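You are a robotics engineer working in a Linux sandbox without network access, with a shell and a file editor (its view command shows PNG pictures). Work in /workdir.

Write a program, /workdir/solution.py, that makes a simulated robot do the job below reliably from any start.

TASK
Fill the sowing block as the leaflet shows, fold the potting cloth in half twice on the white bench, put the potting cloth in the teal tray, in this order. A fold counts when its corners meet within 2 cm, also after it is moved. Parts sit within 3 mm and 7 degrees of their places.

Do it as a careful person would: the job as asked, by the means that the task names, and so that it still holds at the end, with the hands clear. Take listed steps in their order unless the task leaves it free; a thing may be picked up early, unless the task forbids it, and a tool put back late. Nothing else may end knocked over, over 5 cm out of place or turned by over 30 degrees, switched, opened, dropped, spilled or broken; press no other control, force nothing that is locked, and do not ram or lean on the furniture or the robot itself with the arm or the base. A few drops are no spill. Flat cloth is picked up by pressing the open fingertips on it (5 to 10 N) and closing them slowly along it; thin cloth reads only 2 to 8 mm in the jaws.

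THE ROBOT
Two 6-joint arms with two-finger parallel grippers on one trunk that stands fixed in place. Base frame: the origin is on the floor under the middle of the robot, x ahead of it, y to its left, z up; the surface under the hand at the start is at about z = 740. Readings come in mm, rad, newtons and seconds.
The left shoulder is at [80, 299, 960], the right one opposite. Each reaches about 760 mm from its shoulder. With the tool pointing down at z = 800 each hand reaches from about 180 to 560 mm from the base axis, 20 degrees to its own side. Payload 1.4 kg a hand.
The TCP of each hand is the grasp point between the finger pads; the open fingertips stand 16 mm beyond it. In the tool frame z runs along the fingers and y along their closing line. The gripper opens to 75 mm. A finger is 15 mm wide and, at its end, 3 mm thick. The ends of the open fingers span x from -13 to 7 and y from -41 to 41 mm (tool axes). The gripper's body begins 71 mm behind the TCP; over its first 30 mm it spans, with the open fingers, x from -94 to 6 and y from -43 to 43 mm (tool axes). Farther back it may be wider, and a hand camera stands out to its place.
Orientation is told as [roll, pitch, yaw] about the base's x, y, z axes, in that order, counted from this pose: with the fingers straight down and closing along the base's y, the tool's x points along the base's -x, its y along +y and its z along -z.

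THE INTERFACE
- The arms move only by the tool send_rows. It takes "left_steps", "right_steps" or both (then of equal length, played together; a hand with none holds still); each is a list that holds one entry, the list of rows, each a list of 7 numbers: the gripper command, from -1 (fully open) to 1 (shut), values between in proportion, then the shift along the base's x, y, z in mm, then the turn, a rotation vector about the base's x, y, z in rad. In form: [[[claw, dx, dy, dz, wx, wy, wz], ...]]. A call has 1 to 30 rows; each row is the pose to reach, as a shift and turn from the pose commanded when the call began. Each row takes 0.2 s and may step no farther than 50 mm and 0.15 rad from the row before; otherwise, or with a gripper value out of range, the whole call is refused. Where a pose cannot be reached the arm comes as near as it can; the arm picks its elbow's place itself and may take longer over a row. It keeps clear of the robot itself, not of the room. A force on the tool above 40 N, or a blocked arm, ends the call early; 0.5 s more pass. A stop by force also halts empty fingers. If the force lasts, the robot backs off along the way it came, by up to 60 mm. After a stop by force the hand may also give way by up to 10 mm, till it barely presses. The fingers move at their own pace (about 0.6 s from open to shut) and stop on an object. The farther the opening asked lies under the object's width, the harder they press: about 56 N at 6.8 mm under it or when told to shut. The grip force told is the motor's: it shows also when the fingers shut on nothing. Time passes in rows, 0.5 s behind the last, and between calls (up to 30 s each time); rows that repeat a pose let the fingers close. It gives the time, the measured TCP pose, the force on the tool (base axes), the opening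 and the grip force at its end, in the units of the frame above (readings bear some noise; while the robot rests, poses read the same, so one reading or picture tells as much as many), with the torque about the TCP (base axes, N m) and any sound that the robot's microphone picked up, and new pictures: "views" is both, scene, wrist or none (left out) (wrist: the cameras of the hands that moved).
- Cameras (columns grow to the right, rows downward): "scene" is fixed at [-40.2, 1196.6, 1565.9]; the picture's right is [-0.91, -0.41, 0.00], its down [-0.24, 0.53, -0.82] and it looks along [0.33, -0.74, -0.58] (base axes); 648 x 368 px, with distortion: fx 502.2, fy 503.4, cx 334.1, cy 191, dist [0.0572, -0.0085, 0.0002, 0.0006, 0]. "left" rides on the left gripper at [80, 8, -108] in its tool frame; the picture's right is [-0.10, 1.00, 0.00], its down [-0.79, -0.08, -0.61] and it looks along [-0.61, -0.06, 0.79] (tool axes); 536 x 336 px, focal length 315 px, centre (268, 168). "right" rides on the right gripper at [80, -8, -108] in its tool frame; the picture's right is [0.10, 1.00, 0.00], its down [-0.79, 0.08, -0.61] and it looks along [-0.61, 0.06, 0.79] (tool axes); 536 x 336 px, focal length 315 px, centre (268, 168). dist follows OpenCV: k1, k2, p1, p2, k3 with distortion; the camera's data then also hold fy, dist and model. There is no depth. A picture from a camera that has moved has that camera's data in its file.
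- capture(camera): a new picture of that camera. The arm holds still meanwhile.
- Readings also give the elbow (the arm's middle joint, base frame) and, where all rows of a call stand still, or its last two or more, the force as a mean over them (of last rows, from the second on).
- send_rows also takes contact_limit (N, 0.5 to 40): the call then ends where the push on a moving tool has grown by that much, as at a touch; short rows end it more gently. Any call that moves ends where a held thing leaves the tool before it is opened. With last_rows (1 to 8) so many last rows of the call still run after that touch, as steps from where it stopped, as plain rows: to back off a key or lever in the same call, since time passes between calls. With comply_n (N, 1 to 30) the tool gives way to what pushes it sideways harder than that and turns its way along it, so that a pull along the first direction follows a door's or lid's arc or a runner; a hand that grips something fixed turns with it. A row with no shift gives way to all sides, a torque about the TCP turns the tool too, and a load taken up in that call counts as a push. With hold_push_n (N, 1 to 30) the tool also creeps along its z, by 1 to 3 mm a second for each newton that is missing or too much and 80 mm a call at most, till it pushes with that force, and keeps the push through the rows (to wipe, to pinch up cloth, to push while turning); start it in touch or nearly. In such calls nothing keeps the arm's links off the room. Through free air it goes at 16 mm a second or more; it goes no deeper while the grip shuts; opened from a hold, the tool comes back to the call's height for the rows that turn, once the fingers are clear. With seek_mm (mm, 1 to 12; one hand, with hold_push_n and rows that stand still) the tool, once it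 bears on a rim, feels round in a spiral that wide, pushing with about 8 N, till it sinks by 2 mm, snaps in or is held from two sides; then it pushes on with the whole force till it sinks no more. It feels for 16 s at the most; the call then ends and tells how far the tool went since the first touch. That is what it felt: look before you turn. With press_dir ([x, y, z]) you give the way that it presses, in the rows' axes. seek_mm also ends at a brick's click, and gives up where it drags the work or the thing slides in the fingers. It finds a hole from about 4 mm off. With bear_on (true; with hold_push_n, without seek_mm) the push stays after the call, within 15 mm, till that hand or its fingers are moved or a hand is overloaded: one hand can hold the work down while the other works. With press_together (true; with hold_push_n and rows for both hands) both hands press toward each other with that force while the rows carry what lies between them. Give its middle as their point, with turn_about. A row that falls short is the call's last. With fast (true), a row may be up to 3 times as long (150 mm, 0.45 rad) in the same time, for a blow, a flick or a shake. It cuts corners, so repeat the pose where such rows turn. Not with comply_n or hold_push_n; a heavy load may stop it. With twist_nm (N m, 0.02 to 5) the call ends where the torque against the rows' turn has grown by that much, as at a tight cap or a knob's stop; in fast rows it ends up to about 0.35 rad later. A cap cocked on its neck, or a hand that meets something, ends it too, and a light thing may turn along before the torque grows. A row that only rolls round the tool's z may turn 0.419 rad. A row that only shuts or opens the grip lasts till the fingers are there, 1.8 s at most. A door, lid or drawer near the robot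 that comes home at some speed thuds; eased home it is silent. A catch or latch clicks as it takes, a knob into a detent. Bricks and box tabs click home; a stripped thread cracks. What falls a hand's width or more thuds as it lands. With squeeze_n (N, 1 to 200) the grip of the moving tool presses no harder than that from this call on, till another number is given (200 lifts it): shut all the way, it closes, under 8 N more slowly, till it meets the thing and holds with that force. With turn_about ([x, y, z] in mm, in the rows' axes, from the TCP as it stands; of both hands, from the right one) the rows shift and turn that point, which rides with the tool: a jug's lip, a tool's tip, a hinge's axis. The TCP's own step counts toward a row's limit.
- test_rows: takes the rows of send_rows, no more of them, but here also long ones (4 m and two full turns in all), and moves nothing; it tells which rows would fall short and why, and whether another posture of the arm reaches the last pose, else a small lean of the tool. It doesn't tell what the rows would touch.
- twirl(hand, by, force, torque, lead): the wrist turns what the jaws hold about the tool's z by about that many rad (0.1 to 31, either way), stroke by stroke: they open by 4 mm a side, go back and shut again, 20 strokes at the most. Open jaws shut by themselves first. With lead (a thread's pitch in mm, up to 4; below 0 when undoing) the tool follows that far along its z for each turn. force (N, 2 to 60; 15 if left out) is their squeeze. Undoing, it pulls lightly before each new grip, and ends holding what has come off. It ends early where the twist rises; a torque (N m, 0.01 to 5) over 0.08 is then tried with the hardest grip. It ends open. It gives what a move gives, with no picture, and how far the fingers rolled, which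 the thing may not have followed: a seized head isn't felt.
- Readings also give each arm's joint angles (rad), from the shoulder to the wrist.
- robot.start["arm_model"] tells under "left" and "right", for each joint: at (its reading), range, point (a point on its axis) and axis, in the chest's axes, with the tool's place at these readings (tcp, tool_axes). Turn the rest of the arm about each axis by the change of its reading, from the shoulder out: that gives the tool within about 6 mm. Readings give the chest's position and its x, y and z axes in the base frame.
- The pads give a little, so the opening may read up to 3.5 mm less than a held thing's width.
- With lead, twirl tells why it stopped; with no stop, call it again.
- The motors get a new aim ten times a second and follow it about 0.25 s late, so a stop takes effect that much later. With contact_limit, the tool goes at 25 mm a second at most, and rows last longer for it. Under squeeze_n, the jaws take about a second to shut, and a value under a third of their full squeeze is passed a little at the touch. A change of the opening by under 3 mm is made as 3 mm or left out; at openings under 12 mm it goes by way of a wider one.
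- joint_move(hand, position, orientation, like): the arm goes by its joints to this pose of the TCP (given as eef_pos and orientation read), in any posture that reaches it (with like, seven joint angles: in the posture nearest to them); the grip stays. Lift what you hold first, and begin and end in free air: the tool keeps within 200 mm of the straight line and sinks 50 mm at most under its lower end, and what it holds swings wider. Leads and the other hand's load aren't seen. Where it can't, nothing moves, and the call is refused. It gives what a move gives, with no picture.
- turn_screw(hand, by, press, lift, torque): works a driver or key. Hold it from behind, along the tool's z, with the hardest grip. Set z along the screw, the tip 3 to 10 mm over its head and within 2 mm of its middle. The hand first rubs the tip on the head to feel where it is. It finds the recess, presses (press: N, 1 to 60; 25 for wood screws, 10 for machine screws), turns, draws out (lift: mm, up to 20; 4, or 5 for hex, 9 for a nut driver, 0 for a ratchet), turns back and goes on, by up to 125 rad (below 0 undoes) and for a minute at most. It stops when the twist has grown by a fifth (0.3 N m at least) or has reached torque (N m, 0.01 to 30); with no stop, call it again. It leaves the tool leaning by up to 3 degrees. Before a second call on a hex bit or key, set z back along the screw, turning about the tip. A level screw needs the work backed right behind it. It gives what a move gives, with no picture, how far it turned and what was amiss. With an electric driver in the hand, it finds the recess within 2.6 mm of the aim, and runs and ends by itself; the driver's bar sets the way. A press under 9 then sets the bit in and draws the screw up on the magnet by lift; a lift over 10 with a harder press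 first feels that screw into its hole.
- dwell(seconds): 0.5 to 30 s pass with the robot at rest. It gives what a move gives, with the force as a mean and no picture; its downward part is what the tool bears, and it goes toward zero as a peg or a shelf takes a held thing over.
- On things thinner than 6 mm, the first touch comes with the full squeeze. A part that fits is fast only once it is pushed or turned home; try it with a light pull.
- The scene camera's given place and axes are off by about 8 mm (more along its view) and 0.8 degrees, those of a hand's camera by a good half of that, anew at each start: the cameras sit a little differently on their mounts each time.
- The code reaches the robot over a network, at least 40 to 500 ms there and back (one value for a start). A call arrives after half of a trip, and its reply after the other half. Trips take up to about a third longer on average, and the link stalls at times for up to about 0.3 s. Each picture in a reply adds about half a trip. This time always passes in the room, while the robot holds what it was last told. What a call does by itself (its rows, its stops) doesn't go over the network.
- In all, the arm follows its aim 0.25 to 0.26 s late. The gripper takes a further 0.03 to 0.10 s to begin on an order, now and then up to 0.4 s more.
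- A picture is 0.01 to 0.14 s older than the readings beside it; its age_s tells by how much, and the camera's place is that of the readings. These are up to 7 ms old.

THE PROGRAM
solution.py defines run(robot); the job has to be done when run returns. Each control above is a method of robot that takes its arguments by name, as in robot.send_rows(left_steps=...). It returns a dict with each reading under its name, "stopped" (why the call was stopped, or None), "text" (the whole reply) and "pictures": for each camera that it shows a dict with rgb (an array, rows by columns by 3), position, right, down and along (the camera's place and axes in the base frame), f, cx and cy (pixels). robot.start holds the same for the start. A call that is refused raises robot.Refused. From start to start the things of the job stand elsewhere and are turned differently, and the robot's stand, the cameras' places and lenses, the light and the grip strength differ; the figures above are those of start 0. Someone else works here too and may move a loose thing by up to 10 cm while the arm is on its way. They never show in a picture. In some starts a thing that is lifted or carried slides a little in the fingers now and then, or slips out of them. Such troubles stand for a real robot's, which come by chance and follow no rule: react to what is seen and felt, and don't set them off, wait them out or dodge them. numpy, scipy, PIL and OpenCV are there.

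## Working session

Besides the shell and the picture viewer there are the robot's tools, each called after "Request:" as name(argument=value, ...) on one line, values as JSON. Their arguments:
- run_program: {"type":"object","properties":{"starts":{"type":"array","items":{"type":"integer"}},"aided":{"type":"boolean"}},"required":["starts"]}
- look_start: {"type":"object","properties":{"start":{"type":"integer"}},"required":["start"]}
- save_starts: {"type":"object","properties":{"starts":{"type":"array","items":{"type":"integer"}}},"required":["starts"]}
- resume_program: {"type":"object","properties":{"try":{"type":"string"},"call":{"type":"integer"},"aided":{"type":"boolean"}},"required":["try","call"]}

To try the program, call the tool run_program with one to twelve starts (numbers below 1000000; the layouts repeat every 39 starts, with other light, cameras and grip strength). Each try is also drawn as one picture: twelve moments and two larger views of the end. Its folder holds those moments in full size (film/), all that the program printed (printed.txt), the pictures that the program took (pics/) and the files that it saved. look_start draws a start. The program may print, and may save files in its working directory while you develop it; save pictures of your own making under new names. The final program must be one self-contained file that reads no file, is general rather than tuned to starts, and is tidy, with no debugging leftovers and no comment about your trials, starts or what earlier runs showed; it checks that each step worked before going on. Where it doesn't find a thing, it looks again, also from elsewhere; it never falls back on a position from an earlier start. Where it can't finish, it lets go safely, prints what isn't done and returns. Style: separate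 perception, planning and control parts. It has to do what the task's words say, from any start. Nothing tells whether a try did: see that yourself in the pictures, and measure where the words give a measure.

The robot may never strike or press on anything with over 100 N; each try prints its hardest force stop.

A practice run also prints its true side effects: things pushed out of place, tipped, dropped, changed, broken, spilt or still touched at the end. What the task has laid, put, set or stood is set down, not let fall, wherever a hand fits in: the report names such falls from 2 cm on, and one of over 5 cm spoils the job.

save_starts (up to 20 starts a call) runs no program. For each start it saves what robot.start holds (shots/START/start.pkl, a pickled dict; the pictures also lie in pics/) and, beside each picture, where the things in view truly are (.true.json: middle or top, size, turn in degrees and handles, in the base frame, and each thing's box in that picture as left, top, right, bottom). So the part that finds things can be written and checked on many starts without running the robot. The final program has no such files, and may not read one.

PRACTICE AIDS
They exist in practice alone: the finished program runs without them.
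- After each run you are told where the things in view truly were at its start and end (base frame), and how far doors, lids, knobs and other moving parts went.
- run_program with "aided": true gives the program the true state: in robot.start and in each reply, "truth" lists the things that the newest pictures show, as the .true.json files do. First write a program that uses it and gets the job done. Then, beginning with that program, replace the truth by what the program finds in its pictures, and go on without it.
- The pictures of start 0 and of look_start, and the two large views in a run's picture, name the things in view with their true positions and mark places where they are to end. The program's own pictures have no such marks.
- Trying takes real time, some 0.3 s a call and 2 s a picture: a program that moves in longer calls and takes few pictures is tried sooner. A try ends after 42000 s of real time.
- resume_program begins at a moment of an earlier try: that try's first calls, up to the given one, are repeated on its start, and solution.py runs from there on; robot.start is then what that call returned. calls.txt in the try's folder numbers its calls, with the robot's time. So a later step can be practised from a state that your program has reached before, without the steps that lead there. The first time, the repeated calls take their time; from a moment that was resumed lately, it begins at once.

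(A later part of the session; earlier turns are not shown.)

Request:
run_program(starts=[117,119,126,127,135,137,141,143,144,145,151,155], aided=true)

```text
start 117: the program ran to its end; ended at 1191 s after 677 calls; force stops 0; side effects: none; picture: runs/096_start117/film.png
truly, at the start (base frame, mm): sowing block middle [530.0, 283.0, 754.0], turned -99.0 degrees; red seed tube middle [191.0, 462.0, 769.0], turned -167.0 degrees; yellow seed tube middle [397.0, 317.0, 769.0], turned -154.0 degrees; blue seed tube middle [355.0, 449.0, 769.0], turned -170.0 degrees; green seed tube middle [283.0, 448.0, 769.0], turned 57.0 degrees; purple seed tube middle [215.0, 168.0, 769.0], turned -139.0 degrees; soil tamper middle [362.0, 390.0, 775.0], turned -76.0 degrees; dust blower middle [307.0, 318.0, 782.0], turned -17.0 degrees; leaf brush middle [243.0, 263.0, 781.0], turned 118.0 degrees; dropper bottle middle [183.0, 348.0, 780.0], turned -24.0 degrees; seedling dibber middle [330.0, 560.0, 784.0], turned -169.0 degrees; potting cloth middle [420.0, -24.0, 741.0], its own corners [[226.0, 123.0, 742.0], [262.0, -198.0, 741.0], [603.0, -166.0, 741.0], [563.0, 148.0, 756.0]], 100% lying open; white bench top [498.0, 0.0, 740.0], turned -90.0 degrees; sowing leaflet middle [726.0, 281.0, 873.0], turned -92.0 degrees
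truly, at the end (base frame, mm): sowing block middle [530.0, 283.0, 754.0], turned -99.0 degrees; red seed tube middle [576.0, 380.0, 779.0], turned -100.0 degrees; purple seed tube middle [545.0, 177.0, 779.0], turned -4.0 degrees; leaf brush middle [502.0, 288.0, 791.0], turned -101.0 degrees; dropper bottle middle [494.0, 238.0, 790.0], turned -113.0 degrees; seedling dibber middle [486.0, 187.0, 794.0], turned 132.0 degrees; potting cloth middle [452.0, -370.0, 749.0], its own corners [[464.0, -261.0, 764.0], [456.0, -263.0, 745.0], [458.0, -262.0, 746.0], [472.0, -262.0, 762.0]], 26% lying open; white bench top [498.0, 0.0, 740.0], turned -90.0 degrees; teal tray top [461.0, -373.0, 744.0], turned -58.0 degrees; teal tray middle [461.0, -373.0, 752.0], turned -58.0 degrees
Done: the block is filled, and the cloth lies in the tray, folded twice.

start 119: the program ran to its end; ended at 1017 s after 630 calls; force stops 0; side effects: none; picture: runs/096_start119/film.png
truly, at the start (base frame, mm): sowing block middle [602.0, 335.0, 754.0], turned -88.0 degrees; red seed tube middle [461.0, 261.0, 769.0], turned 18.0 degrees; yellow seed tube middle [381.0, 247.0, 769.0], turned -112.0 degrees; blue seed tube middle [480.0, 395.0, 769.0], turned -179.0 degrees; green seed tube middle [518.0, 515.0, 769.0], turned -113.0 degrees; purple seed tube middle [424.0, 319.0, 769.0], turned -180.0 degrees; soil tamper middle [424.0, 428.0, 775.0], turned -5.0 degrees; dust blower middle [399.0, 518.0, 782.0], turned 89.0 degrees; leaf brush middle [368.0, 426.0, 781.0], turned -34.0 degrees; dropper bottle middle [464.0, 210.0, 780.0], turned 21.0 degrees; seedling dibber middle [325.0, 114.0, 784.0], turned -52.0 degrees; potting cloth middle [538.0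, 19.0, 741.0], its own corners [[355.0, 180.0, 742.0], [369.0, -144.0, 741.0], [712.0, -135.0, 741.0], [698.0, 189.0, 741.0]], 100% lying open; white bench top [648.0, 50.0, 740.0], turned -90.0 degrees; teal tray top [562.0, -343.0, 744.0], turned -69.0 degrees
truly, at the end (base frame, mm): sowing block middle [602.0, 335.0, 754.0], turned -88.0 degrees; red seed tube middle [629.0, 437.0, 779.0], turned 96.0 degrees; yellow seed tube middle [632.0, 386.0, 779.0], turned -103.0 degrees; blue seed tube middle [633.0, 336.0, 779.0], turned -179.0 degrees; green seed tube middle [635.0, 284.0, 779.0], turned -140.0 degrees; purple seed tube middle [637.0, 234.0, 779.0], turned 170.0 degrees; soil tamper middle [570.0, 437.0, 785.0], turned 10.0 degrees; dust blower middle [570.0, 385.0, 792.0], turned 65.0 degrees; leaf brush middle [573.0, 333.0, 791.0], turned 17.0 degrees; dropper bottle middle [575.0, 283.0, 790.0], turned 92.0 degrees; seedling dibber middle [575.0, 232.0, 794.0], turned -23.0 degrees; potting cloth middle [555.0, -344.0, 749.0], its own corners [[453.0, -303.0, 758.0], [454.0, -308.0, 745.0], [451.0, -304.0, 747.0], [458.0, -298.0, 756.0]], 26% lying open; white bench top [648.0, 50.0, 740.0], turned -90.0 degrees; teal tray top [562.0, -343.0, 744.0], turned -69.0 degrees; teal tray middle [562.0, -343.0, 752.0], turned -69.0 degrees
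Done: the block is filled, and the cloth lies in the tray, folded twice.

start 126: the program ran to its end; ended at 1377 s after 836 calls; force stops 0; side effects: none; picture: runs/096_start126/film.png
truly, at the start (base frame, mm): sowing block middle [547.0, 344.0, 754.0], turned -95.0 degrees; red seed tube middle [270.0, 399.0, 769.0], turned 59.0 degrees; yellow seed tube middle [400.0, 237.0, 769.0], turned -167.0 degrees; blue seed tube middle [370.0, 554.0, 769.0], turned 72.0 degrees; green seed tube middle [442.0, 418.0, 769.0], turned 109.0 degrees; purple seed tube middle [268.0, 345.0, 769.0], turned 173.0 degrees; soil tamper middle [294.0, 558.0, 775.0], turned 22.0 degrees; dust blower middle [334.0, 437.0, 782.0], turned -42.0 degrees; leaf brush middle [276.0, 454.0, 781.0], turned 166.0 degrees; dropper bottle middle [314.0, 255.0, 780.0], turned -116.0 degrees; seedling dibber middle [226.0, 280.0, 784.0], turned 82.0 degrees; potting cloth middle [415.0, 16.0, 741.0], its own corners [[238.0, 183.0, 742.0], [241.0, -141.0, 741.0], [584.0, -144.0, 741.0], [581.0, 180.0, 741.0]], 100% lying open; white bench top [498.0, 50.0, 740.0], turned -90.0 degrees; teal tray top [490.0, -358.0, 744.0], turned -101.0 degrees
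truly, at the end (base frame, mm): sowing block middle [547.0, 344.0, 754.0], turned -95.0 degrees; red seed tube middle [586.0, 444.0, 779.0], turned 9.0 degrees; yellow seed tube middle [582.0, 394.0, 779.0], turned -117.0 degrees; blue seed tube middle [577.0, 343.0, 779.0], turned 37.0 degrees; green seed tube middle [573.0, 291.0, 779.0], turned 91.0 degrees; purple seed tube middle [569.0, 240.0, 779.0], turned 104.0 degrees; soil tamper middle [525.0, 450.0, 785.0], turned 1.0 degrees; dust blower middle [522.0, 399.0, 792.0], turned -47.0 degrees; leaf brush middle [518.0, 347.0, 791.0], turned -145.0 degrees; dropper bottle middle [514.0, 296.0, 790.0], turned -26.0 degrees; seedling dibber middle [508.0, 246.0, 794.0], turned 142.0 degrees; potting cloth middle [522.0, -80.0, 745.0], its own corners [[463.0, 23.0, 749.0], [461.0, 1.0, 741.0], [456.0, 2.0, 743.0], [469.0, 23.0, 749.0]], 27% lying open; white bench top [498.0, 50.0, 740.0], turned -90.0 degrees; teal tray top [490.0, -358.0, 744.0], turned -101.0 degrees; teal tray middle [490.0, -358.0, 752.0], turned -101.0 degrees
Stopped: the cloth does not get into the tray. Not done: put the cloth in the teal tray.

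start 127: the program ran to its end; ended at 1157 s after 686 calls; force stops 0; side effects: none; picture: runs/096_start127/film.png
truly, at the start (base frame, mm): sowing block middle [654.0, 307.0, 754.0], turned -89.0 degrees; red seed tube middle [458.0, 360.0, 769.0], turned -51.0 degrees; yellow seed tube middle [438.0, 460.0, 769.0], turned 93.0 degrees; blue seed tube middle [549.0, 376.0, 769.0], turned 30.0 degrees; green seed tube middle [401.0, 335.0, 769.0], turned 91.0 degrees; purple seed tube middle [388.0, 422.0, 769.0], turned -106.0 degrees; soil tamper middle [553.0, 217.0, 775.0], turned -178.0 degrees; dust blower middle [352.0, 210.0, 782.0], turned 31.0 degrees; leaf brush middle [555.0, 131.0, 781.0], turned 130.0 degrees; dropper bottle middle [345.0, 124.0, 780.0], turned -105.0 degrees; seedling dibber middle [463.0, 202.0, 784.0], turned -110.0 degrees; potting cloth middle [584.0, -90.0, 741.0], its own corners [[400.0, 69.0, 742.0], [417.0, -254.0, 741.0], [760.0, -241.0, 741.0], [740.0, 78.0, 752.0]], 100% lying open; white bench top [648.0, -50.0, 740.0], turned -90.0 degrees; teal tray top [594.0, -419.0, 744.0], turned -84.0 degrees
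truly, at the end (base frame, mm): sowing block middle [654.0, 307.0, 754.0], turned -89.0 degrees; red seed tube middle [681.0, 409.0, 779.0], turned -60.0 degrees; yellow seed tube middle [682.0, 358.0, 779.0], turned 66.0 degrees; blue seed tube middle [683.0, 308.0, 779.0], turned -9.0 degrees; green seed tube middle [684.0, 256.0, 779.0], turned 81.0 degrees; purple seed tube middle [686.0, 206.0, 779.0], turned -164.0 degrees; soil tamper middle [623.0, 408.0, 785.0], turned -165.0 degrees; dust blower middle [623.0, 357.0, 792.0], turned 54.0 degrees; leaf brush middle [623.0, 306.0, 791.0], turned 150.0 degrees; dropper bottle middle [626.0, 255.0, 790.0], turned -127.0 degrees; seedling dibber middle [625.0, 205.0, 794.0], turned -105.0 degrees; potting cloth middle [603.0, -424.0, 749.0], its own corners [[529.0, -338.0, 760.0], [532.0, -344.0, 745.0], [531.0, -340.0, 747.0], [540.0, -339.0, 758.0]], 26% lying open; white bench top [648.0, -50.0, 740.0], turned -90.0 degrees; teal tray top [594.0, -419.0, 744.0], turned -84.0 degrees; teal tray middle [594.0, -419.0, 752.0], turned -84.0 degrees
Done: the block is filled, and the cloth lies in the tray, folded twice.

start 135: the program ran to its end; ended at 1352 s after 652 calls; force stops 0; side effects: none; picture: runs/096_start135/film.png
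truly, at the start (base frame, mm): sowing block middle [513.0, 250.0, 754.0], turned -90.0 degrees; red seed tube middle [353.0, 147.0, 769.0], turned -18.0 degrees; yellow seed tube middle [602.0, 287.0, 769.0], turned -15.0 degrees; blue seed tube middle [416.0, 215.0, 769.0], turned 100.0 degrees; green seed tube middle [319.0, 269.0, 769.0], turned -84.0 degrees; purple seed tube middle [530.0, 445.0, 769.0], turned 99.0 degrees; soil tamper middle [295.0, 418.0, 775.0], turned 34.0 degrees; dust blower middle [258.0, 312.0, 782.0], turned -8.0 degrees; leaf brush middle [334.0, 345.0, 781.0], turned 71.0 degrees; dropper bottle middle [401.0, 302.0, 780.0], turned 41.0 degrees; seedling dibber middle [299.0, 122.0, 784.0], turned -12.0 degrees; potting cloth middle [418.0, -92.0, 741.0], its own corners [[237.0, 71.0, 742.0], [248.0, -253.0, 741.0], [590.0, -248.0, 741.0], [580.0, 76.0, 741.0]], 100% lying open; white bench top [548.0, -50.0, 740.0], turned -90.0 degrees; sowing leaflet middle [744.0, 192.0, 873.0], turned -92.0 degrees
truly, at the end (base frame, mm): sowing block middle [513.0, 250.0, 754.0], turned -90.0 degrees; red seed tube middle [544.0, 352.0, 779.0], turned 66.0 degrees; purple seed tube middle [544.0, 147.0, 779.0], turned 64.0 degrees; soil tamper middle [484.0, 352.0, 785.0], turned 34.0 degrees; dropper bottle middle [484.0, 199.0, 790.0], turned 27.0 degrees; seedling dibber middle [484.0, 148.0, 794.0], turned 26.0 degrees; potting cloth middle [430.0, -442.0, 749.0], its own corners [[370.0, -350.0, 758.0], [367.0, -353.0, 745.0], [367.0, -349.0, 747.0], [377.0, -348.0, 753.0]], 27% lying open; white bench top [548.0, -50.0, 740.0], turned -90.0 degrees; teal tray top [429.0, -446.0, 744.0], turned -105.0 degrees; teal tray middle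 [429.0, -446.0, 752.0], turned -105.0 degrees
Done: the block is filled, and the cloth lies in the tray, folded twice.

start 137: the program ran to its end; ended at 212 s after 99 calls; force stops 0; side effects: none; picture: runs/096_start137/film.png
truly, at the start (base frame, mm): sowing block middle [619.0, 312.0, 754.0], turned -78.0 degrees; red seed tube middle [405.0, 271.0, 769.0], turned 20.0 degrees; yellow seed tube middle [355.0, 178.0, 769.0], turned -127.0 degrees; blue seed tube middle [467.0, 542.0, 769.0], turned 150.0 degrees; green seed tube middle [284.0, 149.0, 769.0], turned -169.0 degrees; purple seed tube middle [311.0, 413.0, 769.0], turned 33.0 degrees; soil tamper middle [463.0, 188.0, 775.0], turned 32.0 degrees; dust blower middle [315.0, 354.0, 782.0], turned 109.0 degrees; leaf brush middle [493.0, 387.0, 781.0], turned 30.0 degrees; dropper bottle middle [475.0, 254.0, 780.0], turned -88.0 degrees; seedling dibber middle [342.0, 236.0, 784.0], turned -52.0 degrees; potting cloth middle [497.0, -42.0, 741.0], its own corners [[312.0, 116.0, 742.0], [331.0, -207.0, 741.0], [673.0, -194.0, 741.0], [654.0, 129.0, 741.0]], 100% lying open; white bench top [598.0, 0.0, 740.0], turned -90.0 degrees; teal tray top [442.0, -328.0, 744.0], turned -88.0 degrees; teal tray middle [442.0, -328.0, 752.0], turned -88.0 degrees
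truly, at the end (base frame, mm): sowing block middle [619.0, 312.0, 754.0], turned -78.0 degrees; red seed tube middle [405.0, 271.0, 769.0], turned 20.0 degrees; yellow seed tube middle [355.0, 178.0, 769.0], turned -127.0 degrees; blue seed tube middle [467.0, 542.0, 769.0], turned 150.0 degrees; green seed tube middle [284.0, 149.0, 769.0], turned -169.0 degrees; purple seed tube middle [311.0, 413.0, 769.0], turned 33.0 degrees; soil tamper middle [463.0, 188.0, 775.0], turned 32.0 degrees; dust blower middle [315.0, 354.0, 782.0], turned 109.0 degrees; leaf brush middle [493.0, 387.0, 781.0], turned 30.0 degrees; dropper bottle middle [475.0, 254.0, 780.0], turned -88.0 degrees; seedling dibber middle [342.0, 236.0, 784.0], turned -52.0 degrees; potting cloth middle [497.0, -42.0, 741.0], its own corners [[312.0, 116.0, 742.0], [331.0, -207.0, 741.0], [673.0, -194.0, 741.0], [654.0, 129.0, 741.0]], 100% lying open; white bench top [598.0, 0.0, 740.0], turned -90.0 degrees; teal tray top [442.0, -328.0, 744.0], turned -88.0 degrees; teal tray middle [442.0, -328.0, 752.0], turned -88.0 degrees
Stopped: the right camera does not recognise the sowing block. Not done: fill the sowing block; fold the cloth in half; fold it in half again; put the cloth in the teal tray.

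start 141: the program ran to its end; ended at 1390 s after 638 calls; force stops 0; side effects: none; picture: runs/096_start141/film.png
truly, at the start (base frame, mm): sowing block middle [531.0, 337.0, 754.0], turned 89.0 degrees; red seed tube middle [292.0, 436.0, 769.0], turned -5.0 degrees; yellow seed tube middle [302.0, 247.0, 769.0], turned 6.0 degrees; blue seed tube middle [244.0, 325.0, 769.0], turned 100.0 degrees; green seed tube middle [263.0, 201.0, 769.0], turned 68.0 degrees; purple seed tube middle [203.0, 183.0, 769.0], turned 146.0 degrees; soil tamper middle [293.0, 506.0, 775.0], turned 29.0 degrees; dust blower middle [425.0, 269.0, 782.0], turned 150.0 degrees; leaf brush middle [318.0, 153.0, 781.0], turned -35.0 degrees; dropper bottle middle [373.0, 473.0, 780.0], turned -4.0 degrees; seedling dibber middle [408.0, 413.0, 784.0], turned 153.0 degrees; potting cloth middle [425.0, -42.0, 741.0], its own corners [[247.0, 124.0, 742.0], [252.0, -200.0, 741.0], [595.0, -201.0, 741.0], [590.0, 123.0, 741.0]], 100% lying open; white bench top [498.0, 0.0, 740.0], turned -90.0 degrees; teal tray top [399.0, -340.0, 744.0], turned -90.0 degrees; teal tray middle [399.0, -340.0, 752.0], turned -90.0 degrees
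truly, at the end (base frame, mm): sowing block middle [531.0, 337.0, 754.0], turned 89.0 degrees; red seed tube middle [499.0, 236.0, 779.0], turned -74.0 degrees; soil tamper middle [558.0, 234.0, 785.0], turned -40.0 degrees; dust blower middle [561.0, 286.0, 792.0], turned 152.0 degrees; leaf brush middle [561.0, 337.0, 791.0], turned 69.0 degrees; dropper bottle middle [562.0, 387.0, 790.0], turned -83.0 degrees; potting cloth middle [401.0, -334.0, 750.0], its own corners [[323.0, -255.0, 758.0], [324.0, -259.0, 745.0], [320.0, -257.0, 747.0], [330.0, -254.0, 757.0]], 27% lying open; white bench top [498.0, 0.0, 740.0], turned -90.0 degrees; teal tray top [399.0, -340.0, 744.0], turned -90.0 degrees; teal tray middle [399.0, -340.0, 752.0], turned -90.0 degrees
Done: the block is filled, and the cloth lies in the tray, folded twice.

start 143: the program ran to its end; ended at 1150 s after 691 calls; force stops 0; side effects: none; picture: runs/096_start143/film.png
truly, at the start (base frame, mm): sowing block middle [670.0, 392.0, 754.0], turned -77.0 degrees; red seed tube middle [422.0, 353.0, 769.0], turned 99.0 degrees; yellow seed tube middle [535.0, 335.0, 769.0], turned -48.0 degrees; blue seed tube middle [477.0, 586.0, 769.0], turned 129.0 degrees; green seed tube middle [358.0, 495.0, 769.0], turned -179.0 degrees; purple seed tube middle [336.0, 143.0, 769.0], turned -19.0 degrees; soil tamper middle [442.0, 436.0, 775.0], turned -124.0 degrees; dust blower middle [525.0, 467.0, 782.0], turned -64.0 degrees; leaf brush middle [401.0, 277.0, 781.0], turned 61.0 degrees; dropper bottle middle [413.0, 550.0, 780.0], turned 178.0 degrees; seedling dibber middle [473.0, 296.0, 784.0], turned -129.0 degrees; potting cloth middle [560.0, 10.0, 741.0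], its own corners [[373.0, 165.0, 742.0], [396.0, -158.0, 741.0], [739.0, -139.0, 741.0], [715.0, 184.0, 741.0]], 100% lying open; white bench top [648.0, 50.0, 740.0], turned -90.0 degrees; teal tray top [475.0, -295.0, 744.0], turned -91.0 degrees; teal tray middle [475.0, -295.0, 752.0], turned -91.0 degrees
truly, at the end (base frame, mm): sowing block middle [670.0, 392.0, 754.0], turned -77.0 degrees; red seed tube middle [676.0, 498.0, 779.0], turned 99.0 degrees; yellow seed tube middle [688.0, 449.0, 779.0], turned -39.0 degrees; blue seed tube middle [698.0, 399.0, 779.0], turned 122.0 degrees; green seed tube middle [711.0, 349.0, 779.0], turned 153.0 degrees; purple seed tube middle [722.0, 300.0, 779.0], turned 30.0 degrees; soil tamper middle [618.0, 485.0, 785.0], turned -115.0 degrees; dust blower middle [630.0, 434.0, 792.0], turned -70.0 degrees; leaf brush middle [640.0, 385.0, 791.0], turned 83.0 degrees; dropper bottle middle [652.0, 335.0, 790.0], turned 147.0 degrees; seedling dibber middle [663.0, 286.0, 794.0], turned -130.0 degrees; potting cloth middle [465.0, -298.0, 749.0], its own corners [[363.0, -249.0, 756.0], [382.0, -238.0, 745.0], [370.0, -246.0, 747.0], [372.0, -234.0, 758.0]], 27% lying open; white bench top [648.0, 50.0, 740.0], turned -90.0 degrees; teal tray top [475.0, -295.0, 744.0], turned -91.0 degrees; teal tray middle [475.0, -295.0, 752.0], turned -91.0 degrees
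Done: the block is filled, and the cloth lies in the tray, folded twice.

start 144: the program ran to its end; ended at 1110 s after 627 calls; force stops 0; side effects: none; picture: runs/096_start144/film.png
truly, at the start (base frame, mm): sowing block middle [557.0, 412.0, 754.0], turned 93.0 degrees; red seed tube middle [377.0, 284.0, 769.0], turned -89.0 degrees; yellow seed tube middle [403.0, 365.0, 769.0], turned 11.0 degrees; blue seed tube middle [375.0, 538.0, 769.0], turned -178.0 degrees; green seed tube middle [289.0, 324.0, 769.0], turned 100.0 degrees; purple seed tube middle [571.0, 218.0, 769.0], turned -6.0 degrees; soil tamper middle [444.0, 559.0, 775.0], turned 8.0 degrees; dust blower middle [279.0, 478.0, 782.0], turned -90.0 degrees; leaf brush middle [443.0, 290.0, 781.0], turned -110.0 degrees; dropper bottle middle [368.0, 417.0, 780.0], turned -166.0 degrees; seedling dibber middle [308.0, 231.0, 784.0], turned -82.0 degrees; potting cloth middle [402.0, 34.0, 741.0], its own corners [[220.0, 195.0, 742.0], [233.0, -128.0, 741.0], [576.0, -120.0, 741.0], [562.0, 203.0, 741.0]], 100% lying open; white bench top [548.0, 50.0, 740.0], turned -90.0 degrees; teal tray top [436.0, -298.0, 744.0], turned -105.0 degrees; teal tray middle [436.0, -298.0, 752.0], turned -105.0 degrees
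truly, at the end (base frame, mm): sowing block middle [557.0, 412.0, 754.0], turned 93.0 degrees; red seed tube middle [533.0, 308.0, 779.0], turned -145.0 degrees; yellow seed tube middle [531.0, 358.0, 779.0], turned -42.0 degrees; blue seed tube middle [528.0, 411.0, 779.0], turned 159.0 degrees; green seed tube middle [526.0, 461.0, 779.0], turned 134.0 degrees; purple seed tube middle [522.0, 512.0, 779.0], turned 28.0 degrees; soil tamper middle [592.0, 311.0, 785.0], turned -65.0 degrees; dust blower middle [590.0, 363.0, 792.0], turned -141.0 degrees; leaf brush middle [588.0, 413.0, 791.0], turned -45.0 degrees; dropper bottle middle [585.0, 465.0, 790.0], turned -119.0 degrees; seedling dibber middle [581.0, 515.0, 794.0], turned -14.0 degrees; potting cloth middle [429.0, -296.0, 749.0], its own corners [[365.0, -204.0, 757.0], [366.0, -210.0, 745.0], [365.0, -205.0, 747.0], [373.0, -204.0, 757.0]], 26% lying open; teal tray top [436.0, -298.0, 744.0], turned -105.0 degrees; teal tray middle [436.0, -298.0, 752.0], turned -105.0 degrees
Done: the block is filled, and the cloth lies in the tray, folded twice.

start 145: the program ran to its end; ended at 368 s after 153 calls; force stops 0; side effects: none; picture: runs/096_start145/film.png
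truly, at the start (base frame, mm): sowing block middle [558.0, 395.0, 754.0], turned -99.0 degrees; red seed tube middle [422.0, 480.0, 769.0], turned -165.0 degrees; yellow seed tube middle [397.0, 392.0, 769.0], turned -137.0 degrees; blue seed tube middle [281.0, 444.0, 769.0], turned 47.0 degrees; green seed tube middle [349.0, 450.0, 769.0], turned -18.0 degrees; purple seed tube middle [248.0, 369.0, 769.0], turned 97.0 degrees; soil tamper middle [422.0, 552.0, 775.0], turned -42.0 degrees; dust blower middle [350.0, 511.0, 782.0], turned -52.0 degrees; leaf brush middle [282.0, 235.0, 781.0], turned -146.0 degrees; dropper bottle middle [413.0, 306.0, 780.0], turned -49.0 degrees; seedling dibber middle [295.0, 314.0, 784.0], turned -9.0 degrees; potting cloth middle [457.0, 26.0, 741.0], its own corners [[272.0, 184.0, 742.0], [291.0, -139.0, 741.0], [633.0, -126.0, 741.0], [614.0, 197.0, 741.0]], 100% lying open; white bench top [548.0, 50.0, 740.0], turned -90.0 degrees
truly, at the end (base frame, mm): sowing block middle [558.0, 395.0, 754.0], turned -99.0 degrees; red seed tube middle [422.0, 480.0, 769.0], turned -165.0 degrees; yellow seed tube middle [397.0, 392.0, 769.0], turned -137.0 degrees; blue seed tube middle [388.0, 209.0, 769.0], turned 108.0 degrees; green seed tube middle [349.0, 450.0, 769.0], turned -18.0 degrees; soil tamper middle [422.0, 552.0, 775.0], turned -42.0 degrees; leaf brush middle [282.0, 235.0, 781.0], turned -146.0 degrees; dropper bottle middle [413.0, 306.0, 780.0], turned -49.0 degrees; potting cloth middle [457.0, 26.0, 741.0], its own corners [[272.0, 184.0, 742.0], [291.0, -139.0, 741.0], [633.0, -126.0, 741.0], [614.0, 197.0, 741.0]], 100% lying open; white bench top [548.0, 50.0, 740.0], turned -90.0 degrees; teal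 tray top [482.0, -310.0, 744.0], turned -113.0 degrees; teal tray middle [482.0, -310.0, 752.0], turned -113.0 degrees
Stopped: the sowing block was not found again. Not done: fill the sowing block; fold the cloth in half; fold it in half again; put the cloth in the teal tray.

start 151: the program ran to its end; ended at 1237 s after 706 calls; force stops 0; side effects: none; picture: runs/096_start151/film.png
truly, at the start (base frame, mm): sowing block middle [552.0, 298.0, 754.0], turned -108.0 degrees; red seed tube middle [350.0, 113.0, 769.0], turned -55.0 degrees; yellow seed tube middle [346.0, 356.0, 769.0], turned 138.0 degrees; blue seed tube middle [270.0, 115.0, 769.0], turned 20.0 degrees; green seed tube middle [519.0, 120.0, 769.0], turned 120.0 degrees; purple seed tube middle [293.0, 182.0, 769.0], turned 92.0 degrees; soil tamper middle [260.0, 336.0, 775.0], turned 61.0 degrees; dust blower middle [286.0, 239.0, 782.0], turned 53.0 degrees; leaf brush middle [413.0, 127.0, 781.0], turned -17.0 degrees; dropper bottle middle [404.0, 401.0, 780.0], turned 161.0 degrees; seedling dibber middle [260.0, 394.0, 784.0], turned -57.0 degrees; potting cloth middle [470.0, -95.0, 741.0], its own corners [[288.0, 67.0, 742.0], [300.0, -257.0, 741.0], [643.0, -250.0, 741.0], [630.0, 73.0, 741.0]], 100% lying open; white bench top [548.0, -50.0, 740.0], turned -90.0 degrees
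truly, at the end (base frame, mm): sowing block middle [552.0, 298.0, 754.0], turned -108.0 degrees; red seed tube middle [613.0, 385.0, 779.0], turned -33.0 degrees; yellow seed tube middle [597.0, 338.0, 779.0], turned 151.0 degrees; blue seed tube middle [581.0, 288.0, 779.0], turned 90.0 degrees; soil tamper middle [556.0, 405.0, 785.0], turned -18.0 degrees; dust blower middle [539.0, 355.0, 792.0], turned 115.0 degrees; potting cloth middle [491.0, -437.0, 749.0], its own corners [[395.0, -382.0, 758.0], [395.0, -387.0, 745.0], [393.0, -384.0, 747.0], [401.0, -379.0, 756.0]], 26% lying open; white bench top [548.0, -50.0, 740.0], turned -90.0 degrees; teal tray top [488.0, -444.0, 744.0], turned -73.0 degrees; teal tray middle [488.0, -444.0, 752.0], turned -73.0 degrees
Done: the block is filled, and the cloth lies in the tray, folded twice.

start 155: the program ran to its end; ended at 1093 s after 652 calls; force stops 0; side effects: none; picture: runs/096_start155/film.png
truly, at the start (base frame, mm): sowing block middle [637.0, 417.0, 754.0], turned -99.0 degrees; red seed tube middle [459.0, 276.0, 769.0], turned -59.0 degrees; yellow seed tube middle [335.0, 236.0, 769.0], turned -31.0 degrees; blue seed tube middle [480.0, 399.0, 769.0], turned 23.0 degrees; green seed tube middle [419.0, 175.0, 769.0], turned 8.0 degrees; purple seed tube middle [473.0, 458.0, 769.0], turned 39.0 degrees; soil tamper middle [399.0, 267.0, 775.0], turned -106.0 degrees; dust blower middle [390.0, 547.0, 782.0], turned -163.0 degrees; leaf brush middle [562.0, 173.0, 781.0], turned -5.0 degrees; dropper bottle middle [334.0, 450.0, 780.0], turned 123.0 degrees; seedling dibber middle [323.0, 158.0, 784.0], turned -140.0 degrees; potting cloth middle [488.0,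 -31.0, 741.0], its own corners [[305.0, 130.0, 742.0], [319.0, -194.0, 741.0], [662.0, -185.0, 741.0], [648.0, 139.0, 741.0]], 100% lying open; white bench top [598.0, 0.0, 740.0], turned -90.0 degrees; teal tray top [565.0, -406.0, 744.0], turned -94.0 degrees
truly, at the end (base frame, mm): sowing block middle [637.0, 417.0, 754.0], turned -99.0 degrees; red seed tube middle [681.0, 513.0, 779.0], turned -6.0 degrees; yellow seed tube middle [675.0, 463.0, 779.0], turned 8.0 degrees; blue seed tube middle [666.0, 413.0, 779.0], turned 21.0 degrees; green seed tube middle [659.0, 362.0, 779.0], turned 24.0 degrees; purple seed tube middle [651.0, 311.0, 779.0], turned 19.0 degrees; soil tamper middle [624.0, 523.0, 785.0], turned -99.0 degrees; dust blower middle [616.0, 473.0, 792.0], turned 177.0 degrees; leaf brush middle [607.0, 422.0, 791.0], turned 73.0 degrees; dropper bottle middle [600.0, 373.0, 790.0], turned 142.0 degrees; seedling dibber middle [591.0, 321.0, 794.0], turned -109.0 degrees; potting cloth middle [556.0, -409.0, 749.0], its own corners [[471.0, -332.0, 759.0], [479.0, -336.0, 745.0], [476.0, -333.0, 747.0], [482.0, -330.0, 757.0]], 26% lying open; white bench top [598.0, 0.0, 740.0], turned -90.0 degrees; teal tray top [565.0, -406.0, 744.0], turned -94.0 degrees; teal tray middle [565.0, -406.0, 752.0], turned -94.0 degrees; black point tile middle [301.0, 906.0, 766.0], turned -90.0 degrees
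Done: the block is filled, and the cloth lies in the tray, folded twice.
```

```bash
cd /workdir; ls; ls dev | head -150 | tr '\n' ' '; wc -l src/*; cat src/70_survey.py
```

```text
__pycache__
dev
log.txt
pics
runs
shots
solution.py
src
start0
toy
view
_kin_part.py armarm.pkl build.sh calib.pkl cals.py cb.py ch.py ci.py cj.py ck.py cl.py clothlib.py cm.py cm_left.py cm_mirror.py common.py cw.py cx.py cy.py cz.py devhead.py devrun.py dry.sh e1.py e2.py e3.py e4.py e5.py e6.py e7.py ed.py errmodel.py explib.py explib2.py fake.py finger.pkl fitblock.py fitfinger.py fitprof.py kin.py layouts.pkl lg.sh lib.py log.txt mkcal.py mkgaps.py mkreplay.py mkres.py off.py p1.py p2.py pic.py pv.py rd.py rect.py resdata.py rh.py rp.py rq.py shots.py show.py sights.pkl sp.py src_058 src_060 src_065 src_066 src_067 src_068 src_084 src_095 src_before_flip st.sh t1.py t10.py t11.py t12.py t13.py t14.py t15.py t16.py t17.py t18.py t19.py t2.py t20.py t21.py t22.py t23.py t24.py t25.py t26.py t27.py t28.py t29.py t3.py t30.py t31.py t32.py t33.py t34.py t35.py t36.py t37.py t38.py t4.py t40.py t41.py t42.py t43.py t44.py t45.py t46.py t47.py t48.py t49.py t5.py t50.py t51.py t52.py t53.py t54.py t55.py t56.py t57.py t58.py t59.py t6.py t60.py t61.py t63.py t64.py t7.py t70.py t71.py t72.py t73.py t74.py t75.py t76.py t77.py t8.py t80.py t81.py t82.py t83.py t84.json t84.py t85.py t86.py    157 src/00_head.py
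   158 src/10_things.py
    90 src/12_parts.py
   318 src/20_see.py
   114 src/25_seeparts.py
   100 src/28_seecloth.py
   135 src/40_plan.py
   167 src/44_grasps.py
   452 src/46_folds.py
   174 src/60_control.py
    79 src/64_press.py
   207 src/70_survey.py
   201 src/74_fill.py
    95 src/76_watch.py
   216 src/78_fold.py
    21 src/90_run.py
  2684 total


# ======================================================================================================
# The job
# ======================================================================================================

class Workplace:
    """What is known of the things on the bench, and the looking that keeps it up to date."""

    def __init__(self, robot):
        self.body = Body(robot)
        self.left, self.right = self.body.arms
        self.lookouts = {arm: Lookouts(arm.rig) for arm in self.body.arms}
        self.block, self.places, self.seated = None, {}, []
        self.refuted = {part: [] for part in PARTS}
        self.first_views = [View(robot.start["pictures"][arm.side], arm.rig, arm.joints, arm.gap) for arm in self.body.arms]

    def park(self, arm):
        side = np.sign(arm.kinematics.base[1])
        self.body.travel(arm, arm.kinematics.inverse(tool_pose([270, side * 520, 980], side * 0.5, 0.1)))

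    def look_from(self, arm, joints, gap=0.0):
        self.body.travel(arm, joints, None if arm.load else gap)
        return self.body.look(arm)

    def fit_mounts(self):
        for arm, view in zip(self.body.arms, self.first_views):
            others = iter(self.lookouts[arm].covering(np.array([[400, arm.kinematics.base[1], BENCH]]), Hand.OPEN, 3))
            while not arm.rig.fit_mount(view):
                joints = next(others, None)
                if joints is None:
                    raise Failure(f"the {arm.side} camera does not show its fingers")
                view = self.look_from(arm, joints, Hand.OPEN)

    def sight_block(self, view):
        """The empty block in a picture of a camera that may be some degrees off; None if it is not there."""
        def fits():
            if self.block is not None:
                yield align([(view, view.free)], Block.outline, self.block, spread_of(25, 4 * DEG), (9, 6, 4, 3, 2, 1.5))
                yaws = heading(self.block[:3, 0]) + np.arange(-12, 13, 3) * DEG
                for pitch in (0, 4, -4, 8, -8):
                    view.place(pitch * DEG)
                    yield find_block(view, lambda pose: view.free, self.block[:2, 3], 60, yaws)
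            for pitch in (0, 5, -5):
                view.place(pitch * DEG)
                yield find_block(view, lambda pose: view.free, np.array([590, 330]), 240, np.arange(0, 180, 4) * DEG, (0, np.pi))

        return next((fit for fit in fits() if fit.support > 0.72 and fit.count > 200), None)

    def survey(self):
        """Find the block and calibrate both arms on it; gives the left camera's pictures."""
        self.fit_mounts()
        sightings, views = [], []

        def note(view):
            views.append(view)
            fit = self.sight_block(view)
            if fit is not None:
                sightings.append(Sighting(view, fit, sightings[-1].stay if sightings else 0))
                self.block, misses = calibrate(sightings)
                if misses[-1] > 7 and len(sightings) > 1:
                    sightings[-1].stay += 1
                    self.block, misses = calibrate(sightings)
                say('block',round(fit.support,2),fit.count,'stay',sightings[-1].stay,'misses',misses.round(1))  # DEV

        self.park(self.right)
        area = grid_of(np.arange(450, 760, 40), np.arange(120, 600, 40), [Block.TOP])
        for joints in self.lookouts[self.left].covering(area, 0.0, 5):
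            if self.block is None:
                note(self.look_from(self.left, joints))
        if self.block is None:
            raise Failure("the sowing block was not found")
        for arm in self.body.arms:
            taken = [arm.joints]
            while (missing := 7 - sum(sighting.rig is arm.rig for sighting in sightings)) > 0:
                if len(taken) > 20:
                    raise Failure(f"the {arm.side} camera does not recognise the sowing block")
                postures = self.lookouts[arm].spread(apply(self.block, np.r_[Block.HOLES, Block.CORNERS]), 0.0, missing, taken)
                taken += postures
                for joints in shortest_tour(arm.joints, postures):
                    note(self.look_from(arm, joints))
            self.park(arm)
        self.sightings=sightings  # DEV
        for view in views:
            view.place()
        return [view for view in views if view.rig is self.left.rig]

    def obstacles(self, *without):
        places = {**self.places, **{part: seat_of(self.block, part) for part in self.seated}}
        return Obstacles(self.block, {part: pose for part, pose in places.items() if part not in without})

    def usable(self, view, part=None, before=None, block=None):
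        """The pixels that neither the load nor another known part covers; with before, only parts nearer than that count."""
        eye = view.camera[:3, 3]
        reach = np.inf if before is None else np.linalg.norm(before - eye)
        places = {**self.places, **{other: seat_of(self.block if block is None else block, other) for other in self.seated}}
        hulls = [other.hull(pose) for other, pose in places.items() if other is not part and np.linalg.norm(pose[:3, 3] - eye) < reach]
        return view.free_of(hulls + [apply(view.tool, hull) for hull in view.load])

    def find_part(self, part, views, fallen, known):
        """The likeliest fit and its rating for a part that stands on the bench or, if fallen, stands or lies anywhere.

        It is likelier where it was last known, and less likely lying or where a close look has not borne it out.
        """
        def credit(found):
            fit, rating = found
            last, refuted = ([np.linalg.norm(apply(pose, 40 * UP) - apply(fit.pose, 40 * UP)) < 12 for pose in poses]
                             for poses in ([known[part]] if part in known else [], self.refuted[part]))
            return rating + 0.1 * (sum(last) - 1.5 * sum(refuted) - (fit.pose[2, 2] < 0.7))

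        spots = grid_of(np.arange(165, 800, 5), np.arange(-120, 680, 5), [BENCH])
        on_block = Block.distance(apply(np.linalg.inv(self.block), spots + 10 * UP)) < 0
        spots[on_block, 2] = Block.TOP
        sights = [(view, self.usable(view, part)) for view in views]
        count = 10 if "milky" in part.materials else 4
        fits = search_part(sights, part, pose_of(spots if fallen else spots[~on_block]), spread_of([5, 5, 0.5], 0.5 * DEG), count)
        if fallen and max(fits, key=credit)[1] < 0.6:
            poses = np.concatenate([pose_of(spots[k % 2::2], about(2, k * np.pi / 12)) @ part.lying() for k in range(24)])
            fits += search_part(sights[-6:], part, poses, spread_of([5, 5, 2], 5 * DEG), count)
        found = max(fits, key=credit)
        say('found',part.name,found[0].pose[:3,3],found[0].pose[:3,2],[(round(r,2),*f.pose[:2,3].round().tolist(),round(f.pose[2,2])) for f,r in sorted(fits,key=credit)[-2:-4:-1]],round(found[1],2))  # DEV
        return found

    def look_over(self, points, count, taken=()):
        arm = self.left
        postures = self.lookouts[arm].covering(points, arm.gap if arm.load else 0.0, count, [view.joints for view in taken], arm.load)
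        return [self.look_from(arm, joints) for joints in shortest_tour(arm.joints, postures)]

    def look_for_parts(self, views=(), fallen=False, held=None):
        """Look the bench over till all loose parts are found, closer and from other sides where one is in doubt."""
        known, self.places, views = self.places, {}, list(views)
        area = grid_of(np.arange(170, 720, 30), np.arange(40, 620, 30), [BENCH + 40])
        views += self.look_over(area, 5, views)
        for needed in (0.56, 0.52, 0.47, 0.42):
            doubts = []
            for part in sorted(PARTS, key=lambda part: "milky" in part.materials):
                if part not in [*self.seated, *self.places, held]:
                    fit, rating = self.find_part(part, views, fallen or needed < 0.5, known)
                    if rating > needed:
                        self.places[part] = fit.pose
                    else:
                        doubts.append(part.hull(fit.pose))
            if not doubts:
                return
            views += self.look_over(area * [1, 1.25, 1] - [0, 130, 0], 3, views) + self.look_over(np.concatenate(doubts), 2, views)

    def look_for_block(self):
        """Find the block near where it was, with whatever sits in it."""
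        views = []
        for count in range(5):
            around = self.block[:3, 3] + level_shifts(120 + 20 * count, 30)
            views += self.look_over(around, 1, views)
            view = views[-1]
            yaws = heading(self.block[:3, 0]) + np.arange(-45, 46, 3) * DEG

            def usable_at(pose):
                return self.usable(view, block=pose_of([0, 0, 0]) if pose is None else pose)

            fit = align([(view, usable_at(self.block))], Block.outline, self.block, spread_of(5, DEG), (9, 6, 4, 3, 2, 1.5))
            if fit.support < 0.7:
                fit = find_block(view, usable_at, self.block[:2, 3], 140, yaws)
            say('block again',fit.pose[:3,3],round(fit.support,2),fit.count); mark(view,'block',Block.outline,fit.pose)  # DEV
            if fit.support > 0.7 and fit.count > 100:
                self.block = levelled(fit.pose)
                return views
        raise Failure("the sowing block was not found again")

    def check_seated(self):
        """Look at the block from three sides and strike off the parts that do not sit in their holes."""
        views = self.look_for_block()
        views += self.look_over(apply(self.block, Block.HOLES + 30 * UP), 3, views)
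        for part in list(self.seated):
            seat = seat_of(self.block, part)
            sights = [(view, self.usable(view, part, seat[:3, 3])) for view in views]
            fit, rating = fit_part(sights, part, seat, spread_of(2, DEG), Block.HOLE_DEPTH + 2)
            miss = twist_between(seat, fit.pose)
            say('seated',part.name,miss/[1,1,1,DEG,DEG,DEG],round(fit.support,2),round(rating,2))  # DEV
            if rating < 0.3 or np.linalg.norm(miss[:3]) > 6:
                self.seated.remove(part)
        return views

    def refit_part(self, part, view):
        """The part's pose in a close picture, or as known if too little of it shows; raises if it is not there."""
        pose = self.obstacles().places[part]
        usable = self.usable(view, part, pose[:3, 3])
        if shown_share(view, usable, part, pose) < 0.4:
            say('  refit',part.name,'hidden'); mark(view,'part',part.outline,pose,usable)  # DEV
            return pose
        sunk = (Block.HOLE_DEPTH + 2) * (part in self.seated)
        guess = snap(view, usable, lambda eye: part.outline(eye, sunk), pose, level_shifts(7, 0.5))[0]
        fit, rating = fit_part([(view, usable)], part, guess, spread_of([2, 2, 0.7], DEG if pose[2, 2] > 0.95 else 3 * DEG), sunk)
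        say('  refit',part.name,twist_between(pose,fit.pose)/[1,1,1,DEG,DEG,DEG],round(rating,2),round(fit.support,2),fit.count); mark(view,'part',part.outline,fit.pose,usable)  # DEV
        if fit.support < 0.3 or rating < 0.25:
            self.refuted[part].append(pose)
            raise Failure(f"the {part.name} is not where it was")
        upright = fit.pose[2, 2] > np.cos(2 * DEG)
        return pose_of(fit.pose[:3, 3]) if upright else fit.pose

    def refit_block(self, view):
        """The block's pose in a close picture, which also updates its place; raises if it is not where it was."""
        usable = self.usable(view)
        fit = align([(view, usable)], Block.outline, self.block, spread_of([2, 2, 0.4], np.array([0.15, 0.15, 0.5]) * DEG), (9, 6, 4, 3, 2, 1.5))
        say('  block',twist_between(self.block,fit.pose)/[1,1,1,DEG,DEG,DEG],round(fit.support,2),fit.count); mark(view,'block',Block.outline,fit.pose,usable)  # DEV
        if fit.support < (0.5 if fit.count > 150 else 0.33):
            raise Failure("the block is not where it was")
        self.block = levelled(fit.pose)
        return fit.pose
```

```bash
cd /workdir; ls runs | tail -14; ls runs/096_start137 | head -30; cat runs/096_start137/log.txt | cut -c1-220 | head -60
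```

```text
095_start85
095_start88
096_start117
096_start119
096_start126
096_start127
096_start135
096_start137
096_start141
096_start143
096_start144
096_start145
096_start151
096_start155
calls.txt
film
film.png
log.pkl
log.txt
pics
printed.txt
solution.py
[4 9s] block 0.9 577 stay 0 misses [0.3]
[7 13s] block 0.89 699 stay 0 misses [0.9 0.8]
[10 18s] block 0.98 645 stay 0 misses [0.7 0.8 0.5]
[13 21s] block 0.94 626 stay 0 misses [0.7 0.9 0.7 0.7]
[16 28s] block 0.93 670 stay 0 misses [0.6 1.1 0.7 0.7 0.5]
[19 31s] block 0.91 579 stay 0 misses [0.5 1.2 0.8 0.8 0.7 1. ]
[22 35s] block 0.96 563 stay 0 misses [0.7 1.2 0.9 0.8 0.6 1.1 0.9]
[41 79s] block 0.72 699 stay 0 misses [0.7 1.3 0.9 0.8 0.6 1.1 0.9 0.2]
[98 203s] FAILED Traceback (most recent call last):
  File "solution.py", line 2675, in run
    step()
    ~~~~^^
  File "solution.py", line 2332, in run
    workplace.look_for_parts(workplace.survey())
                             ~~~~~~~~~~~~~~~~^^
  File "solution.py", line 2021, in survey
    raise Failure(f"the {arm.side} camera does not recognise the sowing block")
<run_path>.Failure: the right camera does not recognise the sowing block

[99 212s] END
```

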